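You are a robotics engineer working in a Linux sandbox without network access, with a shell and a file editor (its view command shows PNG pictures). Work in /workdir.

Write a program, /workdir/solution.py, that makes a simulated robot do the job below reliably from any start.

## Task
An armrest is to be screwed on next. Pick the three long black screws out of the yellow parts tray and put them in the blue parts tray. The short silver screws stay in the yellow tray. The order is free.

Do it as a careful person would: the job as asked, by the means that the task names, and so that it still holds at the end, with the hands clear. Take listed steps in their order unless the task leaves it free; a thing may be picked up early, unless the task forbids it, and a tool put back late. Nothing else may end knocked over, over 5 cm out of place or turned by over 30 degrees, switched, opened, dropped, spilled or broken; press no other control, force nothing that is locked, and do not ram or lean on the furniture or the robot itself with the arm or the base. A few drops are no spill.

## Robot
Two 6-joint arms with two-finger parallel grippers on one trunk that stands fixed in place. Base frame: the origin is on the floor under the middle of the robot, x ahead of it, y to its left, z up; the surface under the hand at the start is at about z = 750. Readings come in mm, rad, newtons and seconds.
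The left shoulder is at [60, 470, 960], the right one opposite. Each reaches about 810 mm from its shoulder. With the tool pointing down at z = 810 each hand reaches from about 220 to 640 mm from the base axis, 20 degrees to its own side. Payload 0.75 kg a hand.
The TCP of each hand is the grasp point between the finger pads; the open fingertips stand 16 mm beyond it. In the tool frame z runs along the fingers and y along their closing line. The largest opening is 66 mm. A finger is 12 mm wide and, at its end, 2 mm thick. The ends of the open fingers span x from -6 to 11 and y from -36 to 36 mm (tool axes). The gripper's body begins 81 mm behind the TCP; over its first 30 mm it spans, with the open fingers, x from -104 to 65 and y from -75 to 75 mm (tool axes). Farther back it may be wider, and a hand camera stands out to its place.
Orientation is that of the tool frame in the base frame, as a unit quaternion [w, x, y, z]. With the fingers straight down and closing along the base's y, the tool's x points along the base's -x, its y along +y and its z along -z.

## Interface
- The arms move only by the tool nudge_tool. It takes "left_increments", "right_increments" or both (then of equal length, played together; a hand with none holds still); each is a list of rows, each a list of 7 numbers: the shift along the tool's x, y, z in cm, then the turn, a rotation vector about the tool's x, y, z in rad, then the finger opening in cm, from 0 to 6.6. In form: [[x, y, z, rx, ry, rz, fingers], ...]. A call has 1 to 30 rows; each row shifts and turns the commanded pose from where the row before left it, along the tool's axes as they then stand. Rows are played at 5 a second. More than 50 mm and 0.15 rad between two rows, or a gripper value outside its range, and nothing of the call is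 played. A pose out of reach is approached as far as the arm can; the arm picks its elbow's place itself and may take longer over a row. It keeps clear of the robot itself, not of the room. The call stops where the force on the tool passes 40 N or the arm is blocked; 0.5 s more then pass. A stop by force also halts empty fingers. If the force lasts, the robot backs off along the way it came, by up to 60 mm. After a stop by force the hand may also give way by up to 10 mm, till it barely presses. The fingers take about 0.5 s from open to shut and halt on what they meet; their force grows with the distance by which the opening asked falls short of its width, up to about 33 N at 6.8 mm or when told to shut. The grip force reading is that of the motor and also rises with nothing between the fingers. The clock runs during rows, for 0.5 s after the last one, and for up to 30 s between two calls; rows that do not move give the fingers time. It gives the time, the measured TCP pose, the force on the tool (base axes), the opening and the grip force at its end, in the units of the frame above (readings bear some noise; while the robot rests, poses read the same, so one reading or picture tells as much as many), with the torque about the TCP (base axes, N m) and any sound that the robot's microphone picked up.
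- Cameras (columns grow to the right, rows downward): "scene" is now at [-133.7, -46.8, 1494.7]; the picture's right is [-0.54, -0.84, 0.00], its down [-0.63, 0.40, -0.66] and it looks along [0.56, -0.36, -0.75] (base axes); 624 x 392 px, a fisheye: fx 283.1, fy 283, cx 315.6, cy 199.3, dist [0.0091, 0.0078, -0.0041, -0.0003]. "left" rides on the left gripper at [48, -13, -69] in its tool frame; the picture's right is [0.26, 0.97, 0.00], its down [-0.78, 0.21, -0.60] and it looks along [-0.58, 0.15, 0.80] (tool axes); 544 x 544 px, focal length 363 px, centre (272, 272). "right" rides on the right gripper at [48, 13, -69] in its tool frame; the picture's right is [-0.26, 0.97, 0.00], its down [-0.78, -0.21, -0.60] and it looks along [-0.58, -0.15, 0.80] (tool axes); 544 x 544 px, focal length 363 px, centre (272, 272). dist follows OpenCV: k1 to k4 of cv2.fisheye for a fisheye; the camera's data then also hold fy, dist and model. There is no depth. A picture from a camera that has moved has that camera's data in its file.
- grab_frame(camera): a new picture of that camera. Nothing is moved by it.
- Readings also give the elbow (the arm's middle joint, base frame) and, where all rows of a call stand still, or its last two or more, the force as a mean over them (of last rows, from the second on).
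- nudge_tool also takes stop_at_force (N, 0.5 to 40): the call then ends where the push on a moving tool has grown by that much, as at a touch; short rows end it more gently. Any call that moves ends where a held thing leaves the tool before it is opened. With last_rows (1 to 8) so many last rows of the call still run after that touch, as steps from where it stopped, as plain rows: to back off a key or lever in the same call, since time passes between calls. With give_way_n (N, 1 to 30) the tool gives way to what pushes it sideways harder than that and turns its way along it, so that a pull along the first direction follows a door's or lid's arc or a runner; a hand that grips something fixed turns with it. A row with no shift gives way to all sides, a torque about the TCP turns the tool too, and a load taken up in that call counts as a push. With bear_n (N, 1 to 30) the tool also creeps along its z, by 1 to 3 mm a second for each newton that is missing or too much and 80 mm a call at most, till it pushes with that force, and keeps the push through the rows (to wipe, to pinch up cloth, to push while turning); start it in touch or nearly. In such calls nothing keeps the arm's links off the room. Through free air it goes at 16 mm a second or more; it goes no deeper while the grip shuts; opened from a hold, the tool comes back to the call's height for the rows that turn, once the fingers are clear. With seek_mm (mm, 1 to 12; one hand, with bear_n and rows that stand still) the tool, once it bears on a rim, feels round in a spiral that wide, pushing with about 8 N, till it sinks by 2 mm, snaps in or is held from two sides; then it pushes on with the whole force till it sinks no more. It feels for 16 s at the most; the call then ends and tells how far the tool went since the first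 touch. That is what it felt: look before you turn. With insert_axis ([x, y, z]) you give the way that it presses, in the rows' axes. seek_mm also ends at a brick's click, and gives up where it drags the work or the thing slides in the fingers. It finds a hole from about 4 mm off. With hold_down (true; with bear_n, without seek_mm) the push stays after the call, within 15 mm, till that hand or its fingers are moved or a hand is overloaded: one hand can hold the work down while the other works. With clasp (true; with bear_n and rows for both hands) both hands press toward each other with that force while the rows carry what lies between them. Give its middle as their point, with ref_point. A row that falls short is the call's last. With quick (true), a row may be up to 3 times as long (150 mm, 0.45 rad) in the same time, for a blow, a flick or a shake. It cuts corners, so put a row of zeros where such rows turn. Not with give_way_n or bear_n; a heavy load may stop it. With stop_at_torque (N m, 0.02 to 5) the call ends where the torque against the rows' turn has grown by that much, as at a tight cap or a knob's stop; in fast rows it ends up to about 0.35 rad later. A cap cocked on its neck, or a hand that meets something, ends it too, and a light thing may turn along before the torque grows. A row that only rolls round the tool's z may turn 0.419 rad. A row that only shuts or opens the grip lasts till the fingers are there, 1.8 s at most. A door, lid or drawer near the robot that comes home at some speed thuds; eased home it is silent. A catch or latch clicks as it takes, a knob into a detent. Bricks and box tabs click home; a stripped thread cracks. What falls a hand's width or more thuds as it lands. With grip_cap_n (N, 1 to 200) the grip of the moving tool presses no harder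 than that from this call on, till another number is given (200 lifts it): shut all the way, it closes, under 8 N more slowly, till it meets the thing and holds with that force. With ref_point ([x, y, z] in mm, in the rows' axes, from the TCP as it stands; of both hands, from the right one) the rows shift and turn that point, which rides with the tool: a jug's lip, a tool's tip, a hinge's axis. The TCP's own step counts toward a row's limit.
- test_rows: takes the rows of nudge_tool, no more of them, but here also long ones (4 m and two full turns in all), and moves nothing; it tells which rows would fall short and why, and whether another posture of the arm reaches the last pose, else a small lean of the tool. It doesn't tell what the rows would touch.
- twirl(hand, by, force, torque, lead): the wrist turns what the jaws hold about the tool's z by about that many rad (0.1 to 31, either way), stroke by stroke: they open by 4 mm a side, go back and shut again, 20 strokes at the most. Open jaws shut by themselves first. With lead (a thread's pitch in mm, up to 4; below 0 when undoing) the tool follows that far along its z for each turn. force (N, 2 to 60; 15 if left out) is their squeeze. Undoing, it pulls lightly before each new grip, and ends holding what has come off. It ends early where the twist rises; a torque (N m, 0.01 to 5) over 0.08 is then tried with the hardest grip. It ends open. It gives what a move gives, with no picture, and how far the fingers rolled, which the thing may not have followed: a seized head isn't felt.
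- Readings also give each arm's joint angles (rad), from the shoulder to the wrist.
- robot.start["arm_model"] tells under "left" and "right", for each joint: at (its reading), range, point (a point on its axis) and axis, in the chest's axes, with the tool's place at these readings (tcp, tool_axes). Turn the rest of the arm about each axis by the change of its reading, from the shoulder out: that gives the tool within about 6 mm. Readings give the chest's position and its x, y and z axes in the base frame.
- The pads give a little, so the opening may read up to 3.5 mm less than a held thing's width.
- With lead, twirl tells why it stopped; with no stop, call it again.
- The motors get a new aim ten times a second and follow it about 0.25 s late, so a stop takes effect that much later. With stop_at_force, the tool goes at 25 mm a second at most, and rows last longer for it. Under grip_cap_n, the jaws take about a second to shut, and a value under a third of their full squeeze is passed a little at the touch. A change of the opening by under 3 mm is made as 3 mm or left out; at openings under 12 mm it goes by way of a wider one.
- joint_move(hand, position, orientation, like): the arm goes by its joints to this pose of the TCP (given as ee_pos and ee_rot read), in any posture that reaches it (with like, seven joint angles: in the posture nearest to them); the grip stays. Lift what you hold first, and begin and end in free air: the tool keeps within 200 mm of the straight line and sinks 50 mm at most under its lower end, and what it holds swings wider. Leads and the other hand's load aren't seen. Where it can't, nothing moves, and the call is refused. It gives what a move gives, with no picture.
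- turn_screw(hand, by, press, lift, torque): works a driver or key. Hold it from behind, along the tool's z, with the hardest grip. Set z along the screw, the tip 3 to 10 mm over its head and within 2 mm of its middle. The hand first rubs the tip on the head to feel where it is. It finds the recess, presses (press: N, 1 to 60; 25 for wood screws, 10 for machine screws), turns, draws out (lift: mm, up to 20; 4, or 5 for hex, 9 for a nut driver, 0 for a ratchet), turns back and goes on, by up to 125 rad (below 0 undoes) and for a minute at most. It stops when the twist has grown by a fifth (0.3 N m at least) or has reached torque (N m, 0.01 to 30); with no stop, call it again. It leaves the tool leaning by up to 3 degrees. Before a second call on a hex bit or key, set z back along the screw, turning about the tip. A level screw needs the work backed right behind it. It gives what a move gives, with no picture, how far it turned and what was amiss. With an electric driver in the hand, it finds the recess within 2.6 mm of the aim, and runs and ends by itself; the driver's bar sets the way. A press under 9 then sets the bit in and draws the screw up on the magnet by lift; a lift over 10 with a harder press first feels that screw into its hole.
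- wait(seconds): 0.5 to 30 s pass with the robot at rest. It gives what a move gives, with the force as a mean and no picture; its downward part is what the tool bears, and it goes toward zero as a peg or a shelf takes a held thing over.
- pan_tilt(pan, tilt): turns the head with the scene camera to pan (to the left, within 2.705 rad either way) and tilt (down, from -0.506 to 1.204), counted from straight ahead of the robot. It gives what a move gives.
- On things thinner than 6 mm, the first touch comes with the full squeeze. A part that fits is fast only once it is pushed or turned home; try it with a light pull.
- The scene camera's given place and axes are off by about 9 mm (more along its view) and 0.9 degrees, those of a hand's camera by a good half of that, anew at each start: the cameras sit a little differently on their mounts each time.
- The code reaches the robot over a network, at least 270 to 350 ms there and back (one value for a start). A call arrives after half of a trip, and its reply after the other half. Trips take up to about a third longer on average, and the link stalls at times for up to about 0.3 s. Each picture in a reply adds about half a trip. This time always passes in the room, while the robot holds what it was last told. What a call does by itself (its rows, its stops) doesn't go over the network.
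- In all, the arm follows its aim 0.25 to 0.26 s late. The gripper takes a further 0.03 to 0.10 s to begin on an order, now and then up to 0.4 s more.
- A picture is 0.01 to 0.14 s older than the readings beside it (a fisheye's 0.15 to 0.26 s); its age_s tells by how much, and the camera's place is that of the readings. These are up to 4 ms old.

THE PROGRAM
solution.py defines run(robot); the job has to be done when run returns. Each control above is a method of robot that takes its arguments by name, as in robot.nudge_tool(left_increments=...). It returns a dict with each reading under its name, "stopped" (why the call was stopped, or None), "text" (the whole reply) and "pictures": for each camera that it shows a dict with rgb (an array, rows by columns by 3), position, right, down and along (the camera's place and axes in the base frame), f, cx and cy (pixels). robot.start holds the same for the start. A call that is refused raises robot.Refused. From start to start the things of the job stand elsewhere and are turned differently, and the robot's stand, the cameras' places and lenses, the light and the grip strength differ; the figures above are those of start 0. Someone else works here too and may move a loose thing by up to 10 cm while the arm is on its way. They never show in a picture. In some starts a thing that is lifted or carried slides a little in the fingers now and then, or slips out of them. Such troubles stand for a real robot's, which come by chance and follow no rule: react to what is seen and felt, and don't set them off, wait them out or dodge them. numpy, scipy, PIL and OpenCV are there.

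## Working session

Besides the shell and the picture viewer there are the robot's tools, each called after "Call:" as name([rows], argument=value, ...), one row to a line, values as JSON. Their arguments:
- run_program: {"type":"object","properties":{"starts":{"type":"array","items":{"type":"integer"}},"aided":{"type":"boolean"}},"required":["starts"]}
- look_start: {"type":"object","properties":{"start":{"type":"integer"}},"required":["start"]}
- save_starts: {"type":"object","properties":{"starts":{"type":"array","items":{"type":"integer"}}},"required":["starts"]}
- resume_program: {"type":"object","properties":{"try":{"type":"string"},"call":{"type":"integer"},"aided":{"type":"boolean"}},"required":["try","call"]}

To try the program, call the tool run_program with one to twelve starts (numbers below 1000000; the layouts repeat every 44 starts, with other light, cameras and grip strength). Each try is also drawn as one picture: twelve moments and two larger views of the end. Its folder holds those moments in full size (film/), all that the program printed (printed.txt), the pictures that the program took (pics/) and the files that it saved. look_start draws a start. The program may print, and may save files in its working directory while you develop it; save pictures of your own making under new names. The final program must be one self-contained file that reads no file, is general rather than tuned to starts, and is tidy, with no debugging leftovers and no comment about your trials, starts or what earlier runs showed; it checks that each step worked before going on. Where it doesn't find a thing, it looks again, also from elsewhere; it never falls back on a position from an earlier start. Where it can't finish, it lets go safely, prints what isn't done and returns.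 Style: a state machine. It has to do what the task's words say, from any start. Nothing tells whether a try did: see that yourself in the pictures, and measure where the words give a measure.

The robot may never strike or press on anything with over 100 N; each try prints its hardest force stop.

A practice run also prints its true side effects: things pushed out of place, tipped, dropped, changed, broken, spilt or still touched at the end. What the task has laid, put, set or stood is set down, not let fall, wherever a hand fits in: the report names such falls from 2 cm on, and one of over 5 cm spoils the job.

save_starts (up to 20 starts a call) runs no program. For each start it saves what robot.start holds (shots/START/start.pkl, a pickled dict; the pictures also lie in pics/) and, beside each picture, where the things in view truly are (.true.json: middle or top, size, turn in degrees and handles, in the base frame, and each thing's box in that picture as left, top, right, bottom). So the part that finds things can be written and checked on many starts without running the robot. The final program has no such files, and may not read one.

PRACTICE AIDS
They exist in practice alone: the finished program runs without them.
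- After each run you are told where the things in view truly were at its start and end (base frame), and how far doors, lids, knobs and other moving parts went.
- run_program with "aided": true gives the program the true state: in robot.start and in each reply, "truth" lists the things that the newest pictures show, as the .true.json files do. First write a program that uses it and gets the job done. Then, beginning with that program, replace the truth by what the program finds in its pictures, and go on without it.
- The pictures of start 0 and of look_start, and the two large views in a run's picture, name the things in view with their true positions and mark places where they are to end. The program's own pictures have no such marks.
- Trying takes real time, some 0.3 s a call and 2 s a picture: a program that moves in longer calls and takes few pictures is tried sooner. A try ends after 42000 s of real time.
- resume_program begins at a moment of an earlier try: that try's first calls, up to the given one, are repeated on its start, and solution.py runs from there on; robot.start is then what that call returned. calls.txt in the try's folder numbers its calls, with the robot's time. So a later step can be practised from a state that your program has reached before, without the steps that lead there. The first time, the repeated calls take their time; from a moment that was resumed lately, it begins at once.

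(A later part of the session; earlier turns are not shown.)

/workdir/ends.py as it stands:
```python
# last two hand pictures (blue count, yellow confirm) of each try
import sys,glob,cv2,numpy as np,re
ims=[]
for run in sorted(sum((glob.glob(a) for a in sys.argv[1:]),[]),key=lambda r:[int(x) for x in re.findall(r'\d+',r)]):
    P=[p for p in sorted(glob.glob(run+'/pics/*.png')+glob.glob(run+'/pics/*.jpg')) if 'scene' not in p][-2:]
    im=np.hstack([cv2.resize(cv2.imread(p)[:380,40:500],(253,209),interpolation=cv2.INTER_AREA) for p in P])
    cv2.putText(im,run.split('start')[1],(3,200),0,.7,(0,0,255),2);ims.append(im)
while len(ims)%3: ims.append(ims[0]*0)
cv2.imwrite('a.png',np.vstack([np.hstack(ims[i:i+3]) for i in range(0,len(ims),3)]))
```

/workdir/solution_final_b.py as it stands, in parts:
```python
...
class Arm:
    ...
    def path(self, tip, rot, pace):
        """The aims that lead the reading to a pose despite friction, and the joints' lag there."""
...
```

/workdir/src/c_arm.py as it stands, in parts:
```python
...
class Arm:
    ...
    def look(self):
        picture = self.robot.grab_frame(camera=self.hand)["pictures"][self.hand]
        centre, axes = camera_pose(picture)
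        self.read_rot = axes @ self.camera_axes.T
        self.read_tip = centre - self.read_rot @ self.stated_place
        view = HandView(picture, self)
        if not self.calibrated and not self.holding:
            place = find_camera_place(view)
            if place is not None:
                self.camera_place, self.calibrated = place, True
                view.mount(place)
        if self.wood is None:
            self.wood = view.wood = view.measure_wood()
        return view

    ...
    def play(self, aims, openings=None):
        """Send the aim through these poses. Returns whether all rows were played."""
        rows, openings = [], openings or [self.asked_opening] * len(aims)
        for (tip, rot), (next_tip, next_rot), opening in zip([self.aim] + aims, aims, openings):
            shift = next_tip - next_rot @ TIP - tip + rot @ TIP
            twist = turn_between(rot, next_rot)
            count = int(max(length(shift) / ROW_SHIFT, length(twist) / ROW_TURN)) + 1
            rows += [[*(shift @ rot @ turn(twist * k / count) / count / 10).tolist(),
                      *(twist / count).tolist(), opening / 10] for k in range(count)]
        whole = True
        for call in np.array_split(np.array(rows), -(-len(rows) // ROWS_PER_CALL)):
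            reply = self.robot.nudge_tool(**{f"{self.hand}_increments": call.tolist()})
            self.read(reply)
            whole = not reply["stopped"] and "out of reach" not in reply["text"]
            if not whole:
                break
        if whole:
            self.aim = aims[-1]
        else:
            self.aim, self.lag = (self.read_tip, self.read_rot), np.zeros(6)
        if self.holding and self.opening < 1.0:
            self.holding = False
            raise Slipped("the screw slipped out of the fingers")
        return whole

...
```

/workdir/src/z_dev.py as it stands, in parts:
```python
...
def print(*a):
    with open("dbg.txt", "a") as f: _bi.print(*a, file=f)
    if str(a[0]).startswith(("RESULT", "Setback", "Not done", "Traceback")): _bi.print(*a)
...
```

Call:
run_program(starts=[1034,1035,1036,1037,1038,1039,1040,1041,1042,1043])

```text
start 1034: the program ran to its end; ended at 184 s after 81 calls; force stops 0; side effects: none; picture: runs/031_start1034/film.png
truly, at the start (base frame, mm): parts tray middle [354.0, -103.0, 763.0], turned 5.0 degrees; parts tray middle [599.0, -61.0, 763.0], turned -45.0 degrees; short screw middle [616.0, -98.0, 759.0], turned -138.0 degrees; short screw middle [641.0, -75.0, 759.0], turned 175.0 degrees
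truly, at the end (base frame, mm): long screw middle [342.0, -100.0, 759.0], turned -102.0 degrees; parts tray middle [357.0, -94.0, 763.0], turned 5.0 degrees; long screw middle [382.0, -61.0, 759.0], turned -46.0 degrees; long screw middle [382.0, -97.0, 759.0], turned 24.0 degrees
truly, parts that move: spares drawer slides from 0 (shut) to 360 (open) mm: 0 at the start, 0 to 0 on the way, 0 at the end; third swivel hood of the base turns from 0 (shut) to 360 (open) degrees: -0 at the start, -0 to -0 on the way, -0 at the end; fifth swivel hood of the base turns from 0 (shut) to 360 (open) degrees: -0 at the start, -0 to -0 on the way, -0 at the end; fifth twin wheel of the base turns from 0 (shut) to 360 (open) degrees: -0 at the start, -0 to -0 on the way, -0 at the end; third twin wheel of the base turns from 0 (shut) to 360 (open) degrees: 0 at the start, 0 to 0 on the way, 0 at the end; fourth swivel hood of the base turns from 0 (shut) to 360 (open) degrees: -0 at the start, -0 to -0 on the way, -0 at the end
Setback: the screw slipped out of the fingers.

start 1035: the program ran to its end; ended at 172 s after 75 calls; force stops 0; side effects: none; picture: runs/031_start1035/film.png
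truly, at the start (base frame, mm): parts tray middle [469.0, -98.0, 763.0], turned -113.0 degrees
truly, at the end (base frame, mm): parts tray middle [468.0, -100.0, 763.0], turned -112.0 degrees
truly, parts that move: spares drawer slides from 0 (shut) to 360 (open) mm: 0 at the start, 0 to 0 on the way, 0 at the end; third swivel hood of the base turns from 0 (shut) to 360 (open) degrees: -0 at the start, -0 to -0 on the way, -0 at the end; third twin wheel of the base turns from 0 (shut) to 360 (open) degrees: 0 at the start, 0 to 0 on the way, 0 at the end; fourth swivel hood of the base turns from 0 (shut) to 360 (open) degrees: -0 at the start, -0 to -0 on the way, -0 at the end; fourth twin wheel of the base turns from 0 (shut) to 360 (open) degrees: 0 at the start, 0 to 0 on the way, 0 at the end

start 1036: the program ran to its end; ended at 192 s after 85 calls; force stops 0; side effects: none; picture: runs/031_start1036/film.png
truly, at the start (base frame, mm): long screw middle [473.0, 24.0, 759.0], turned -108.0 degrees; parts tray middle [352.0, -160.0, 763.0], turned -131.0 degrees; long screw middle [443.0, -7.0, 759.0], turned -61.0 degrees; parts tray middle [488.0, -21.0, 763.0], turned -45.0 degrees
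truly, at the end (base frame, mm): long screw middle [359.0, -158.0, 759.0], turned 29.0 degrees; parts tray middle [350.0, -158.0, 763.0], turned -131.0 degrees; long screw middle [342.0, -147.0, 759.0], turned -162.0 degrees; long screw middle [340.0, -182.0, 759.0], turned 90.0 degrees
truly, parts that move: spares drawer slides from 0 (shut) to 360 (open) mm: 0 at the start, 0 to 0 on the way, 0 at the end

start 1037: the program ran to its end; ended at 194 s after 80 calls; force stops 0; side effects: none; picture: runs/031_start1037/film.png
truly, at the start (base frame, mm): long screw middle [461.0, -2.0, 759.0], turned -108.0 degrees; parts tray middle [330.0, -86.0, 763.0], turned 115.0 degrees; long screw middle [431.0, -33.0, 759.0], turned -61.0 degrees; long screw middle [483.0, -38.0, 759.0], turned -14.0 degrees; parts tray middle [476.0, -47.0, 763.0], turned -45.0 degrees; short screw middle [493.0, -84.0, 759.0], turned -138.0 degrees
truly, at the end (base frame, mm): long screw middle [340.0, -110.0, 759.0], turned 146.0 degrees; parts tray middle [329.0, -89.0, 763.0], turned 115.0 degrees; long screw middle [301.0, -79.0, 759.0], turned 77.0 degrees; long screw middle [331.0, -92.0, 759.0], turned 124.0 degrees; short screw middle [493.0, -79.0, 759.0], turned -141.0 degrees
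truly, parts that move: spares drawer slides from 0 (shut) to 360 (open) mm: 0 at the start, 0 to 0 on the way, 0 at the end

start 1038: the program ran to its end; ended at 168 s after 80 calls; force stops 2, the hardest at 40 N; side effects: none; picture: runs/031_start1038/film.png
truly, at the start (base frame, mm): long screw middle [624.0, 161.0, 759.0], turned -108.0 degrees; parts tray middle [410.0, 48.0, 763.0], turned 63.0 degrees; long screw middle [594.0, 130.0, 759.0], turned -61.0 degrees; long screw middle [646.0, 125.0, 759.0], turned -14.0 degrees
truly, at the end (base frame, mm): parts tray middle [408.0, 52.0, 763.0], turned 63.0 degrees
truly, parts that move: spares drawer slides from 0 (shut) to 360 (open) mm: 0 at the start, 0 to 0 on the way, 0 at the end; third swivel hood of the base turns from 0 (shut) to 360 (open) degrees: -0 at the start, -0 to -0 on the way, -0 at the end; third twin wheel of the base turns from 0 (shut) to 360 (open) degrees: 0 at the start, 0 to 0 on the way, 0 at the end; fourth swivel hood of the base turns from 0 (shut) to 360 (open) degrees: -0 at the start, -0 to -0 on the way, -0 at the end; fourth twin wheel of the base turns from 0 (shut) to 360 (open) degrees: 0 at the start, 0 to 0 on the way, 0 at the end

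start 1039: the program ran to its end; ended at 177 s after 77 calls; force stops 0; side effects: none; picture: runs/031_start1039/film.png
truly, at the start (base frame, mm): long screw middle [579.0, 116.0, 759.0], turned -108.0 degrees; parts tray middle [380.0, -12.0, 763.0], turned 137.0 degrees; parts tray middle [594.0, 71.0, 763.0], turned -45.0 degrees
truly, at the end (base frame, mm): parts tray middle [377.0, -5.0, 763.0], turned 137.0 degrees
truly, parts that move: spares drawer slides from 0 (shut) to 360 (open) mm: 0 at the start, 0 to 0 on the way, 0 at the end; third swivel hood of the base turns from 0 (shut) to 360 (open) degrees: -0 at the start, -0 to -0 on the way, -0 at the end; third twin wheel of the base turns from 0 (shut) to 360 (open) degrees: 0 at the start, 0 to 0 on the way, 0 at the end; fourth swivel hood of the base turns from 0 (shut) to 360 (open) degrees: -0 at the start, -0 to -0 on the way, -0 at the end; fourth twin wheel of the base turns from 0 (shut) to 360 (open) degrees: 0 at the start, 0 to 0 on the way, 0 at the end

start 1040: the program ran to its end; ended at 167 s after 81 calls; force stops 0; side effects: none; picture: runs/031_start1040/film.png
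truly, at the start (base frame, mm): parts tray middle [431.0, -194.0, 763.0], turned 53.0 degrees; short screw middle [589.0, -141.0, 759.0], turned -138.0 degrees; parts tray middle [572.0, -105.0, 763.0], turned -45.0 degrees
truly, at the end (base frame, mm): long screw middle [440.0, -186.0, 759.0], turned 1.0 degrees; parts tray middle [431.0, -192.0, 763.0], turned 52.0 degrees; long screw middle [457.0, -159.0, 759.0], turned -151.0 degrees; long screw middle [416.0, -208.0, 759.0], turned -39.0 degrees
truly, parts that move: spares drawer slides from 0 (shut) to 360 (open) mm: 0 at the start, 0 to 0 on the way, 0 at the end; third swivel hood of the base turns from 0 (shut) to 360 (open) degrees: -0 at the start, -0 to -0 on the way, -0 at the end; third twin wheel of the base turns from 0 (shut) to 360 (open) degrees: 0 at the start, 0 to 0 on the way, 0 at the end; fourth swivel hood of the base turns from 0 (shut) to 360 (open) degrees: -0 at the start, -0 to -0 on the way, -0 at the end

start 1041: the program ran to its end; ended at 168 s after 76 calls; force stops 0; side effects: none; picture: runs/031_start1041/film.png
truly, at the start (base frame, mm): long screw middle [583.0, 120.0, 759.0], turned -108.0 degrees; parts tray middle [512.0, -55.0, 763.0], turned -177.0 degrees; long screw middle [552.0, 89.0, 759.0], turned -61.0 degrees; long screw middle [604.0, 84.0, 759.0], turned -14.0 degrees; short screw middle [614.0, 38.0, 759.0], turned -138.0 degrees; parts tray middle [597.0, 74.0, 763.0], turned -45.0 degrees; short screw middle [640.0, 61.0, 759.0], turned 175.0 degrees
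truly, at the end (base frame, mm): long screw middle [486.0, -54.0, 759.0], turned -155.0 degrees; parts tray middle [506.0, -48.0, 763.0], turned -176.0 degrees; long screw middle [506.0, -47.0, 759.0], turned 51.0 degrees
truly, parts that move: spares drawer slides from 0 (shut) to 360 (open) mm: 0 at the start, 0 to 0 on the way, 0 at the end; third swivel hood of the base turns from 0 (shut) to 360 (open) degrees: -0 at the start, -0 to -0 on the way, -0 at the end; third twin wheel of the base turns from 0 (shut) to 360 (open) degrees: 0 at the start, 0 to 0 on the way, 0 at the end; fourth swivel hood of the base turns from 0 (shut) to 360 (open) degrees: -0 at the start, -0 to -0 on the way, -0 at the end

start 1042: the program ran to its end; ended at 223 s after 100 calls; force stops 0; side effects: none; picture: runs/031_start1042/film.png
truly, at the start (base frame, mm): long screw middle [443.0, 54.0, 759.0], turned -108.0 degrees; parts tray middle [378.0, -105.0, 763.0], turned 43.0 degrees; long screw middle [413.0, 23.0, 759.0], turned -61.0 degrees; long screw middle [465.0, 18.0, 759.0], turned -14.0 degrees; short screw middle [475.0, -28.0, 759.0], turned -138.0 degrees; parts tray middle [458.0, 8.0, 763.0], turned -45.0 degrees; short screw middle [500.0, -5.0, 759.0], turned 175.0 degrees
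truly, at the end (base frame, mm): long screw middle [361.0, -121.0, 759.0], turned -118.0 degrees; parts tray middle [379.0, -105.0, 763.0], turned 43.0 degrees; long screw middle [361.0, -83.0, 759.0], turned -71.0 degrees; long screw middle [390.0, -98.0, 759.0], turned 117.0 degrees
truly, parts that move: spares drawer slides from 0 (shut) to 360 (open) mm: 0 at the start, 0 to 0 on the way, 0 at the end
Setback: the screw slipped out of the fingers.

start 1043: the program ran to its end; ended at 173 s after 79 calls; force stops 0; side effects: none; picture: runs/031_start1043/film.png
truly, at the start (base frame, mm): long screw middle [481.0, 18.0, 759.0], turned -108.0 degrees; parts tray middle [394.0, -166.0, 763.0], turned -80.0 degrees; long screw middle [451.0, -13.0, 759.0], turned -61.0 degrees; long screw middle [502.0, -18.0, 759.0], turned -14.0 degrees; short screw middle [512.0, -64.0, 759.0], turned -138.0 degrees; parts tray middle [496.0, -28.0, 763.0], turned -45.0 degrees; short screw middle [538.0, -42.0, 759.0], turned 175.0 degrees; fifth twin wheel of the base middle [744.0, -507.0, 863.0], turned to -0.0 degrees (shut 0.0, open 360.0); fifth swivel hood of the base middle [740.0, -502.0, 845.0], turned to -0.0 degrees (shut 0.0, open 360.0)
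truly, at the end (base frame, mm): long screw middle [396.0, -154.0, 759.0], turned 103.0 degrees; parts tray middle [391.0, -172.0, 763.0], turned -80.0 degrees; long screw middle [392.0, -212.0, 759.0], turned 10.0 degrees; long screw middle [391.0, -182.0, 759.0], turned 116.0 degrees; fifth twin wheel of the base middle [744.0, -507.0, 863.0], turned to -0.0 degrees (shut 0.0, open 360.0); fifth swivel hood of the base middle [740.0, -502.0, 845.0], turned to -0.0 degrees (shut 0.0, open 360.0)
truly, parts that move: fifth twin wheel of the base turns from 0 (shut) to 360 (open) degrees: -0 at the start, -0 to -0 on the way, -0 at the end; fifth swivel hood of the base turns from 0 (shut) to 360 (open) degrees: -0 at the start, -0 to -0 on the way, -0 at the end; spares drawer slides from 0 (shut) to 360 (open) mm: 0 at the start, 0 to 0 on the way, 0 at the end
```

```bash
cd /workdir && python ends.py 'runs/030_*' && cp a.png e30.png; python ends.py 'runs/031_*' && cp a.png e31.png; for d in runs/030_* runs/031_*; do echo $d $(cat $d/printed.txt); done; echo; cat runs/031_start1038/calls.txt | tr '\n' ';' | sed 's/nudge_tool/N/g;s/grab_frame/G/g'; echo; for s in 1034 1042; do echo; cat runs/031_start$s/calls.txt | tr '\n' ';' | sed 's/nudge_tool/N/g;s/grab_frame/G/g'; done
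```

```text
runs/030_start1024
runs/030_start1025
runs/030_start1026
runs/030_start1027
runs/030_start1028
runs/030_start1029
runs/030_start1030
runs/030_start1031
runs/030_start1032
runs/030_start1033
runs/031_start1034 Setback: the screw slipped out of the fingers.
runs/031_start1035
runs/031_start1036
runs/031_start1037
runs/031_start1038
runs/031_start1039
runs/031_start1040
runs/031_start1041
runs/031_start1042 Setback: the screw slipped out of the fingers.
runs/031_start1043

1 2.9 s N;2 6.7 s N;3 8.3 s pan_tilt;4 8.6 s G;5 13.1 s N;6 13.5 s G;7 17.9 s N;8 21.7 s N;9 22.0 s G;10 26.6 s N;11 28.4 s N;12 28.8 s G;13 30.9 s N;14 31.2 s G;15 33.3 s N;16 34.7 s N;17 35.0 s G;18 37.8 s N;19 39.8 s N;20 43.9 s N;21 44.2 s G;22 46.5 s N;23 48.4 s N;24 49.8 s N;25 51.6 s N;26 54.0 s N;27 56.0 s N;28 56.4 s G;29 60.1 s N;30 60.4 s G;31 65.9 s N;32 67.7 s N;33 68.0 s G;34 70.1 s N;35 70.4 s G;36 72.7 s N;37 74.1 s N;38 74.5 s G;39 77.2 s N;40 79.2 s N;41 80.6 s N;42 82.1 s N;43 83.5 s N;44 84.9 s N;45 89.1 s N;46 89.4 s G;47 91.8 s N;48 93.6 s N;49 95.0 s N;50 96.8 s N;51 99.3 s N;52 101.3 s N;53 101.6 s G;54 107.5 s N;55 107.8 s G;56 113.0 s N;57 117.0 s N;58 118.8 s N;59 119.1 s G;60 121.2 s N;61 121.5 s G;62 123.7 s N;63 125.1 s N;64 125.4 s G;65 128.4 s N;66 130.4 s N;67 136.2 s N;68 136.5 s G;69 138.8 s N;70 140.7 s N;71 142.1 s N;72 143.5 s N;73 145.1 s N;74 147.6 s N;75 149.8 s N;76 150.1 s G;77 156.4 s N;78 161.8 s N;79 162.1 s G;80 167.8 s N;

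1 3.5 s N;2 6.2 s N;3 8.1 s pan_tilt;4 8.4 s G;5 14.3 s N;6 14.6 s G;7 18.0 s N;8 18.4 s G;9 26.7 s N;10 30.2 s N;11 30.6 s G;12 35.0 s N;13 38.9 s N;14 39.3 s G;15 43.2 s N;16 45.3 s N;17 45.7 s G;18 48.1 s N;19 48.5 s G;20 50.9 s N;21 52.4 s N;22 52.8 s G;23 55.5 s N;24 57.5 s N;25 61.6 s N;26 62.0 s G;27 64.4 s N;28 66.3 s N;29 67.9 s N;30 69.3 s N;31 71.2 s N;32 73.7 s N;33 75.8 s N;34 76.1 s G;35 79.5 s N;36 79.9 s G;37 85.3 s N;38 87.2 s N;39 87.6 s G;40 89.8 s N;41 90.2 s G;42 92.6 s N;43 94.0 s N;44 94.4 s G;45 97.3 s N;46 99.4 s N;47 103.7 s N;48 104.1 s G;49 106.5 s N;50 108.3 s N;51 109.8 s N;52 111.7 s N;53 114.2 s N;54 116.4 s N;55 116.7 s G;56 122.2 s N;57 122.7 s G;58 127.8 s N;59 131.7 s N;60 133.6 s N;61 134.0 s G;62 136.2 s N;63 136.6 s G;64 138.9 s N;65 140.4 s N;66 140.7 s G;67 143.8 s N;68 145.9 s N;69 151.7 s N;70 152.0 s G;71 154.6 s N;72 156.5 s N;73 158.7 s N;74 161.3 s N;75 163.3 s N;76 163.7 s G;77 169.3 s N;78 169.7 s G;79 177.0 s N;80 177.4 s G;81 183.6 s N;
1 2.9 s N;2 6.4 s N;3 8.1 s pan_tilt;4 8.4 s G;5 14.4 s N;6 14.8 s G;7 17.6 s N;8 17.9 s G;9 25.5 s N;10 28.9 s N;11 29.4 s G;12 35.1 s N;13 35.5 s G;14 43.0 s N;15 44.9 s N;16 45.2 s G;17 47.6 s N;18 48.0 s G;19 50.2 s N;20 51.7 s N;21 52.1 s G;22 54.5 s N;23 56.6 s N;24 59.7 s N;25 60.1 s G;26 62.3 s N;27 64.2 s N;28 65.7 s N;29 67.2 s N;30 69.1 s N;31 71.5 s N;32 73.7 s N;33 74.0 s G;34 80.2 s N;35 80.6 s G;36 84.7 s N;37 86.6 s N;38 87.0 s G;39 89.1 s N;40 89.5 s G;41 91.7 s N;42 93.1 s N;43 93.5 s G;44 96.5 s N;45 98.6 s N;46 100.5 s N;47 102.4 s N;48 105.1 s N;49 105.5 s G;50 108.5 s N;51 108.9 s G;52 116.2 s N;53 122.9 s N;54 123.3 s G;55 130.3 s N;56 135.9 s N;57 137.8 s N;58 138.1 s G;59 140.2 s N;60 140.6 s G;61 142.8 s N;62 144.3 s N;63 144.7 s G;64 147.3 s N;65 149.4 s N;66 152.9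 s N;67 153.2 s G;68 155.6 s N;69 157.5 s N;70 159.0 s N;71 160.5 s N;72 162.4 s N;73 164.9 s N;74 167.8 s N;75 168.1 s G;76 171.0 s N;77 171.4 s G;78 177.6 s N;79 179.5 s N;80 179.9 s G;81 182.1 s N;82 182.5 s G;83 184.7 s N;84 186.1 s N;85 187.6 s N;86 188.0 s G;87 191.0 s N;88 193.0 s N;89 196.3 s N;90 196.7 s G;91 199.1 s N;92 201.0 s N;93 202.4 s N;94 204.1 s N;95 206.6 s N;96 208.9 s N;97 209.2 s G;98 216.5 s N;99 216.8 s G;100 222.4 s N;
```

View /workdir/e30.png

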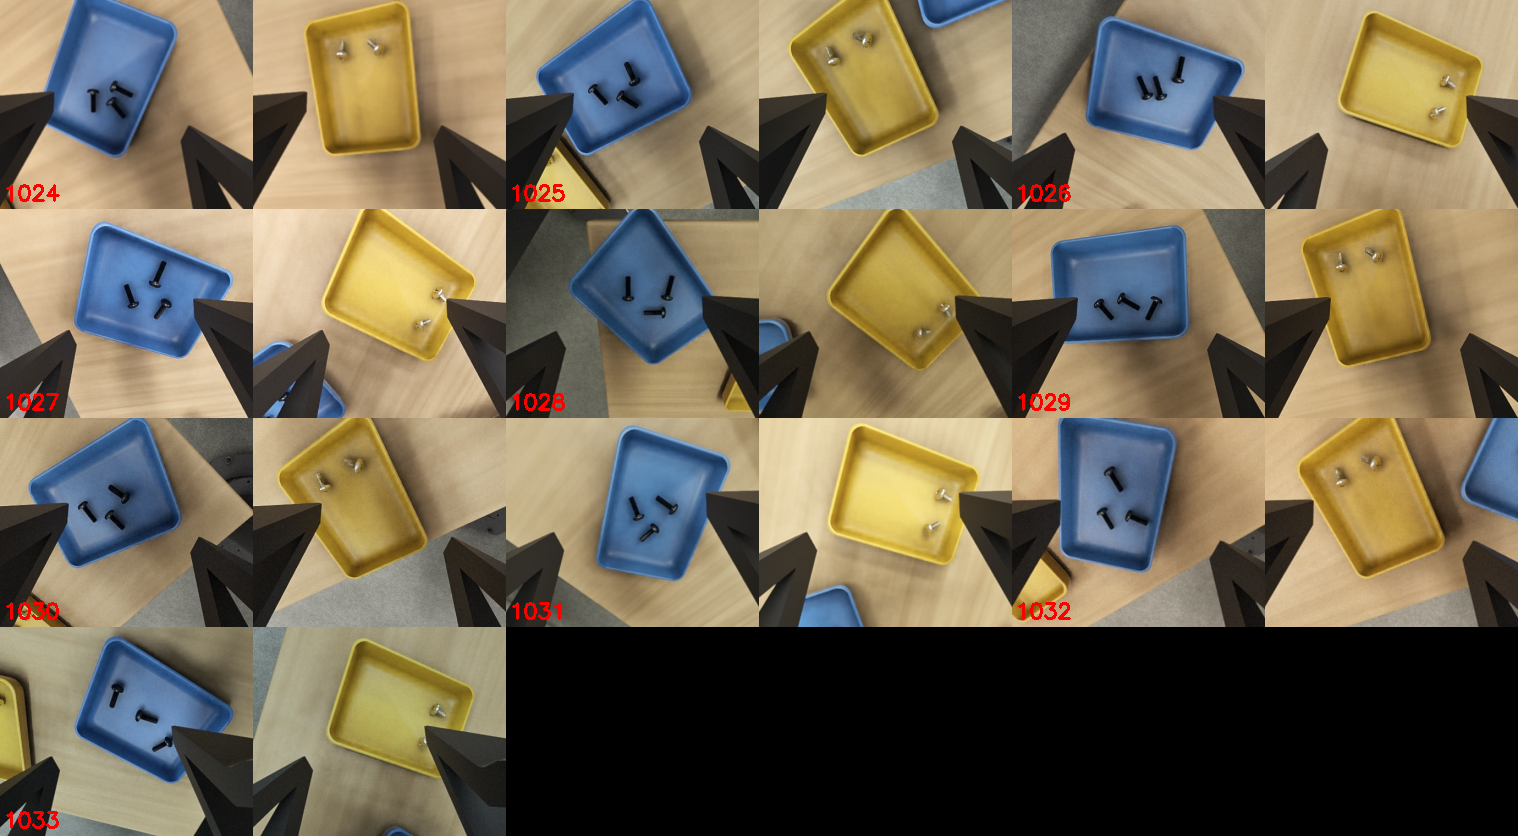

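View /workdir/e31.png

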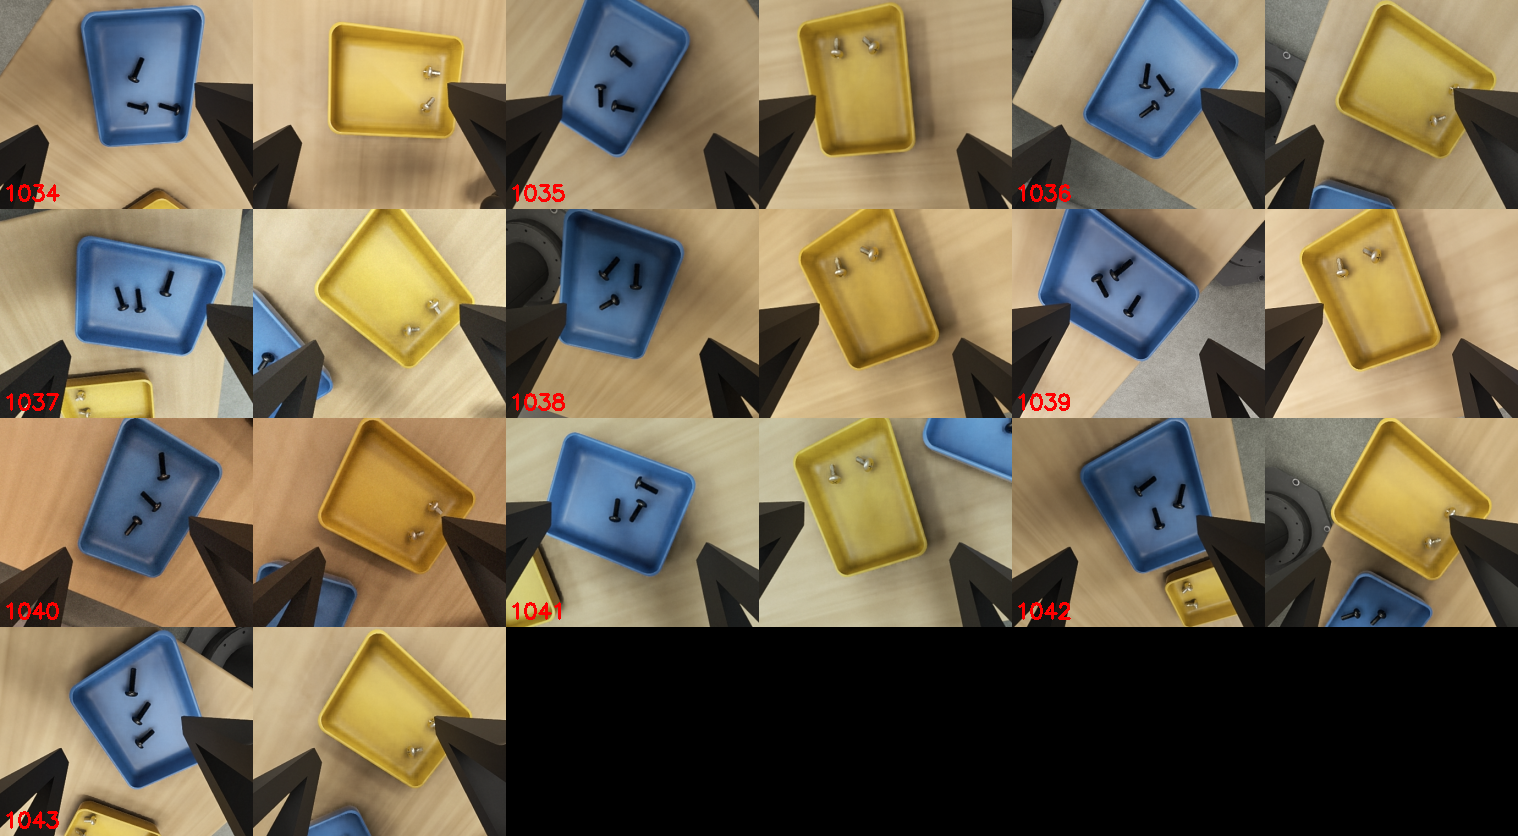

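```bash
cd /workdir && python - <<'E'
import glob,cv2,numpy as np,os
def strip(run,idx):
    P=[p for p in sorted(glob.glob(run+'/pics/*.png')) if 'scene' not in p and not os.path.basename(p).startswith('000')]
    out=[]
    for i in idx:
        im=cv2.resize(cv2.imread(P[i]),(300,300),interpolation=cv2.INTER_AREA)
        cv2.putText(im,run[-4:]+' '+os.path.basename(P[i])[:-4],(3,292),0,.55,(0,0,255),2);out.append(im)
    return np.hstack(out)
cv2.imwrite('a.png',np.vstack([strip('runs/031_start1034',[-6,-5,-4,-3,-2]),strip('runs/031_start1042',[10,11,12,13,14]),strip('runs/031_start1042',[15,16,17,18,19])]))
E
cp solution.py solution_final_b.py
cat > solution.py <<'E'
def run(robot):
    s = robot.start
    print(s["stopped"])
    for h in ("left", "right"):
        print(h, s[h + "_ee_pos"], s[h + "_ft_force"], s[h + "_grip_width"])
E
```

```text
(no output)
```

View /workdir/a.png

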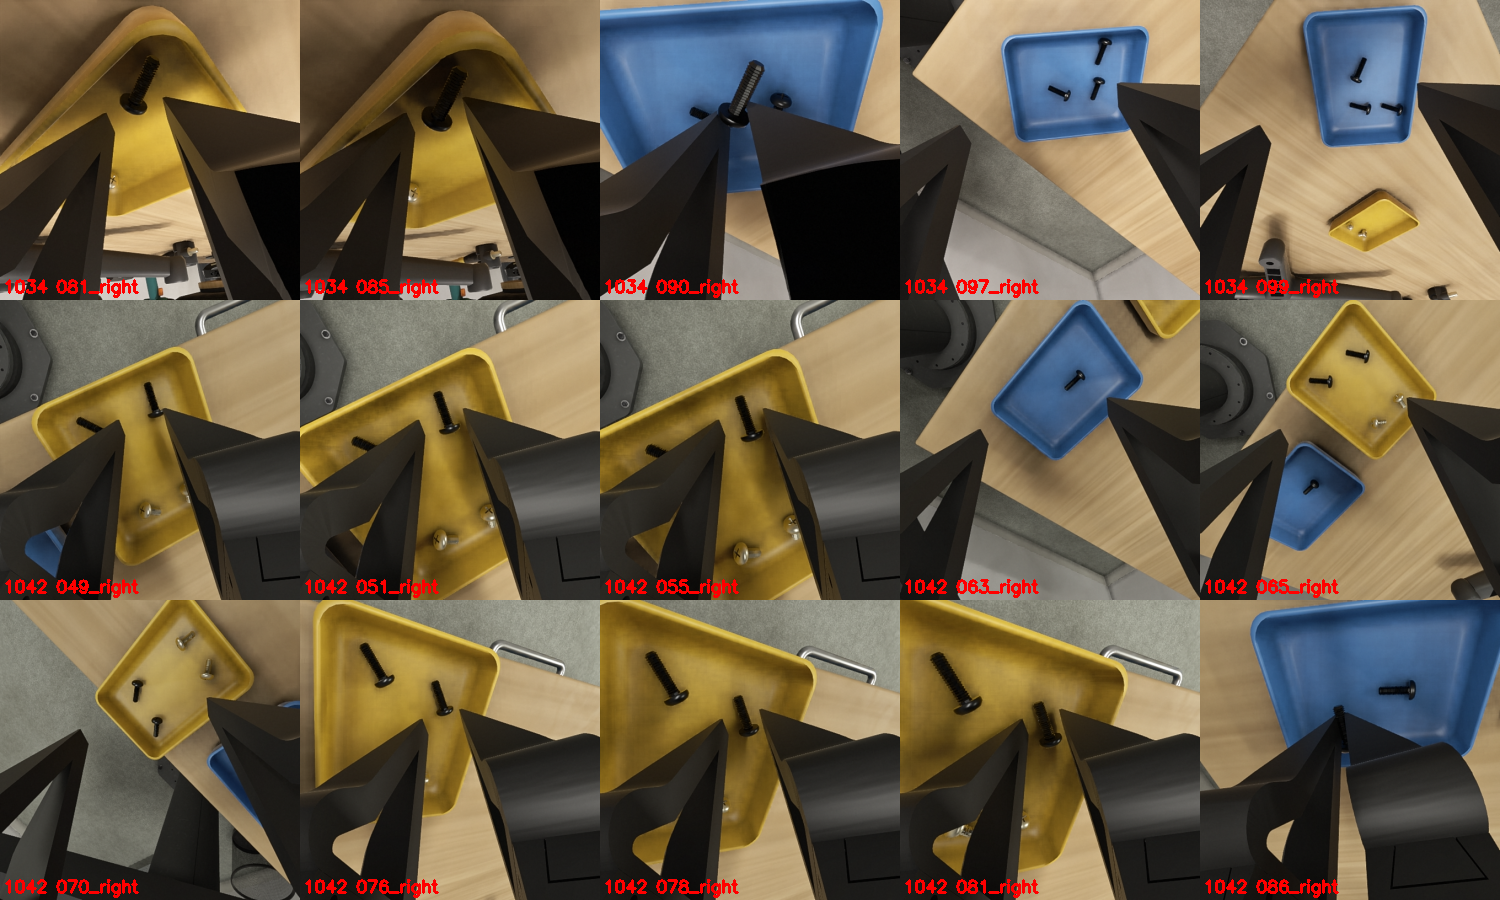

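Call:
resume_program(try="031_start1038", call=43)

```text
start 1038: the program ran to its end; ended at 84 s after 0 calls; force stops 2, the hardest at 40 N; side effects: spare screw is still touched; picture: runs/032_start1038/film.png
truly, at the start (base frame, mm): long screw middle [624.0, 161.0, 759.0], turned -108.0 degrees; parts tray middle [410.0, 48.0, 763.0], turned 63.0 degrees; long screw middle [594.0, 130.0, 759.0], turned -61.0 degrees; long screw middle [646.0, 125.0, 759.0], turned -14.0 degrees
truly, at the end (base frame, mm): long screw middle [415.0, 72.0, 759.0], turned -85.0 degrees; parts tray middle [411.0, 47.0, 763.0], turned 63.0 degrees; long screw middle [595.0, 128.0, 759.0], turned -64.0 degrees; long screw middle [644.0, 123.0, 819.0], turned -26.0 degrees; parts tray middle [640.0, 114.0, 763.0], turned -46.0 degrees; short screw middle [682.0, 99.0, 759.0], turned 174.0 degrees; short screw middle [656.0, 77.0, 759.0], turned -139.0 degrees; spares drawer middle [689.0, 145.0, 625.0], slid to 0.0 (shut 0.0, open 360.0); castor middle [907.0, 184.0, 776.0], turned 35.0 degrees; third swivel hood of the base middle [930.0, 171.0, 776.0], turned to -0.0 degrees (shut 0.0, open 360.0); third twin wheel of the base middle [946.0, 160.0, 776.0], turned to 0.0 degrees (shut 0.0, open 360.0); castor middle [982.0, 90.0, 776.0], turned 55.0 degrees; fourth swivel hood of the base middle [1009.0, 85.0, 776.0], turned to -0.0 degrees (shut 0.0, open 360.0); fourth twin wheel of the base middle [1028.0, 80.0, 776.0], turned to 0.0 degrees (shut 0.0, open 360.0); five-star base middle [870.0, -276.0, 789.0], turned -45.0 degrees
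truly, parts that move: spares drawer slides from 0 (shut) to 360 (open) mm: 0 at the start, 0 to 0 on the way, 0 at the end; third swivel hood of the base turns from 0 (shut) to 360 (open) degrees: -0 at the start, -0 to -0 on the way, -0 at the end; third twin wheel of the base turns from 0 (shut) to 360 (open) degrees: 0 at the start, 0 to 0 on the way, 0 at the end; fourth swivel hood of the base turns from 0 (shut) to 360 (open) degrees: -0 at the start, -0 to -0 on the way, -0 at the end; fourth twin wheel of the base turns from 0 (shut) to 360 (open) degrees: 0 at the start, 0 to 0 on the way, 0 at the end
stopped in row 3 (left hand): the force on the tool passed its limit at 40 N (the readings are from after the stop); the commanded pose is now the measured one
left [643.8, 131.7, 838.2] [-32.7, 14.8, 1.6] 4.3
right [332.0, -401.8, 1021.5] [3.3, -0.3, 3.1] 66.0
```

Call:
resume_program(try="031_start1034", call=72)

```text
start 1034: the program ran to its end; ended at 157 s after 0 calls; force stops 0; side effects: spare screw is still touched; picture: runs/033_start1034/film.png
truly, at the start (base frame, mm): parts tray middle [354.0, -103.0, 763.0], turned 5.0 degrees; parts tray middle [599.0, -61.0, 763.0], turned -45.0 degrees; short screw middle [616.0, -98.0, 759.0], turned -138.0 degrees; short screw middle [641.0, -75.0, 759.0], turned 175.0 degrees
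truly, at the end (base frame, mm): long screw middle [340.0, -100.0, 759.0], turned -102.0 degrees; parts tray middle [354.0, -95.0, 763.0], turned 5.0 degrees; long screw middle [356.0, -71.0, 762.0], turned -20.0 degrees; parts tray middle [594.0, -61.0, 763.0], turned -43.0 degrees; spares drawer middle [689.0, 145.0, 625.0], slid to 0.0 (shut 0.0, open 360.0)
truly, parts that move: spares drawer slides from 0 (shut) to 360 (open) mm: 0 at the start, 0 to 0 on the way, 0 at the end; third swivel hood of the base turns from 0 (shut) to 360 (open) degrees: -0 at the start, -0 to -0 on the way, -0 at the end; fifth swivel hood of the base turns from 0 (shut) to 360 (open) degrees: -0 at the start, -0 to -0 on the way, -0 at the end; fifth twin wheel of the base turns from 0 (shut) to 360 (open) degrees: -0 at the start, -0 to -0 on the way, -0 at the end; third twin wheel of the base turns from 0 (shut) to 360 (open) degrees: 0 at the start, 0 to 0 on the way, 0 at the end; fourth swivel hood of the base turns from 0 (shut) to 360 (open) degrees: -0 at the start, -0 to -0 on the way, -0 at the end
None
left [329.5, 399.7, 1018.6] [11.8, -3.1, 0.9] 66.0
right [357.6, -93.4, 769.5] [-7.6, -8.8, 7.0] 9.5
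```

```bash
cd /workdir && cp solution_final_b.py solution.py && for r in 029_start1012 030_start1024 031_start1043; do cmp solution.py runs/$r/solution.py && echo same as $r; done; python -c "import solution; print(solution.run)"; tail -5 solution.py; wc -l solution.py
```

```text
same as 029_start1012
same as 030_start1024
same as 031_start1043
<function run at 0x7ffbe02b8a40>
                  "to be in the blue tray.")


def run(robot):
    Job(robot).run()
1445 solution.py
```

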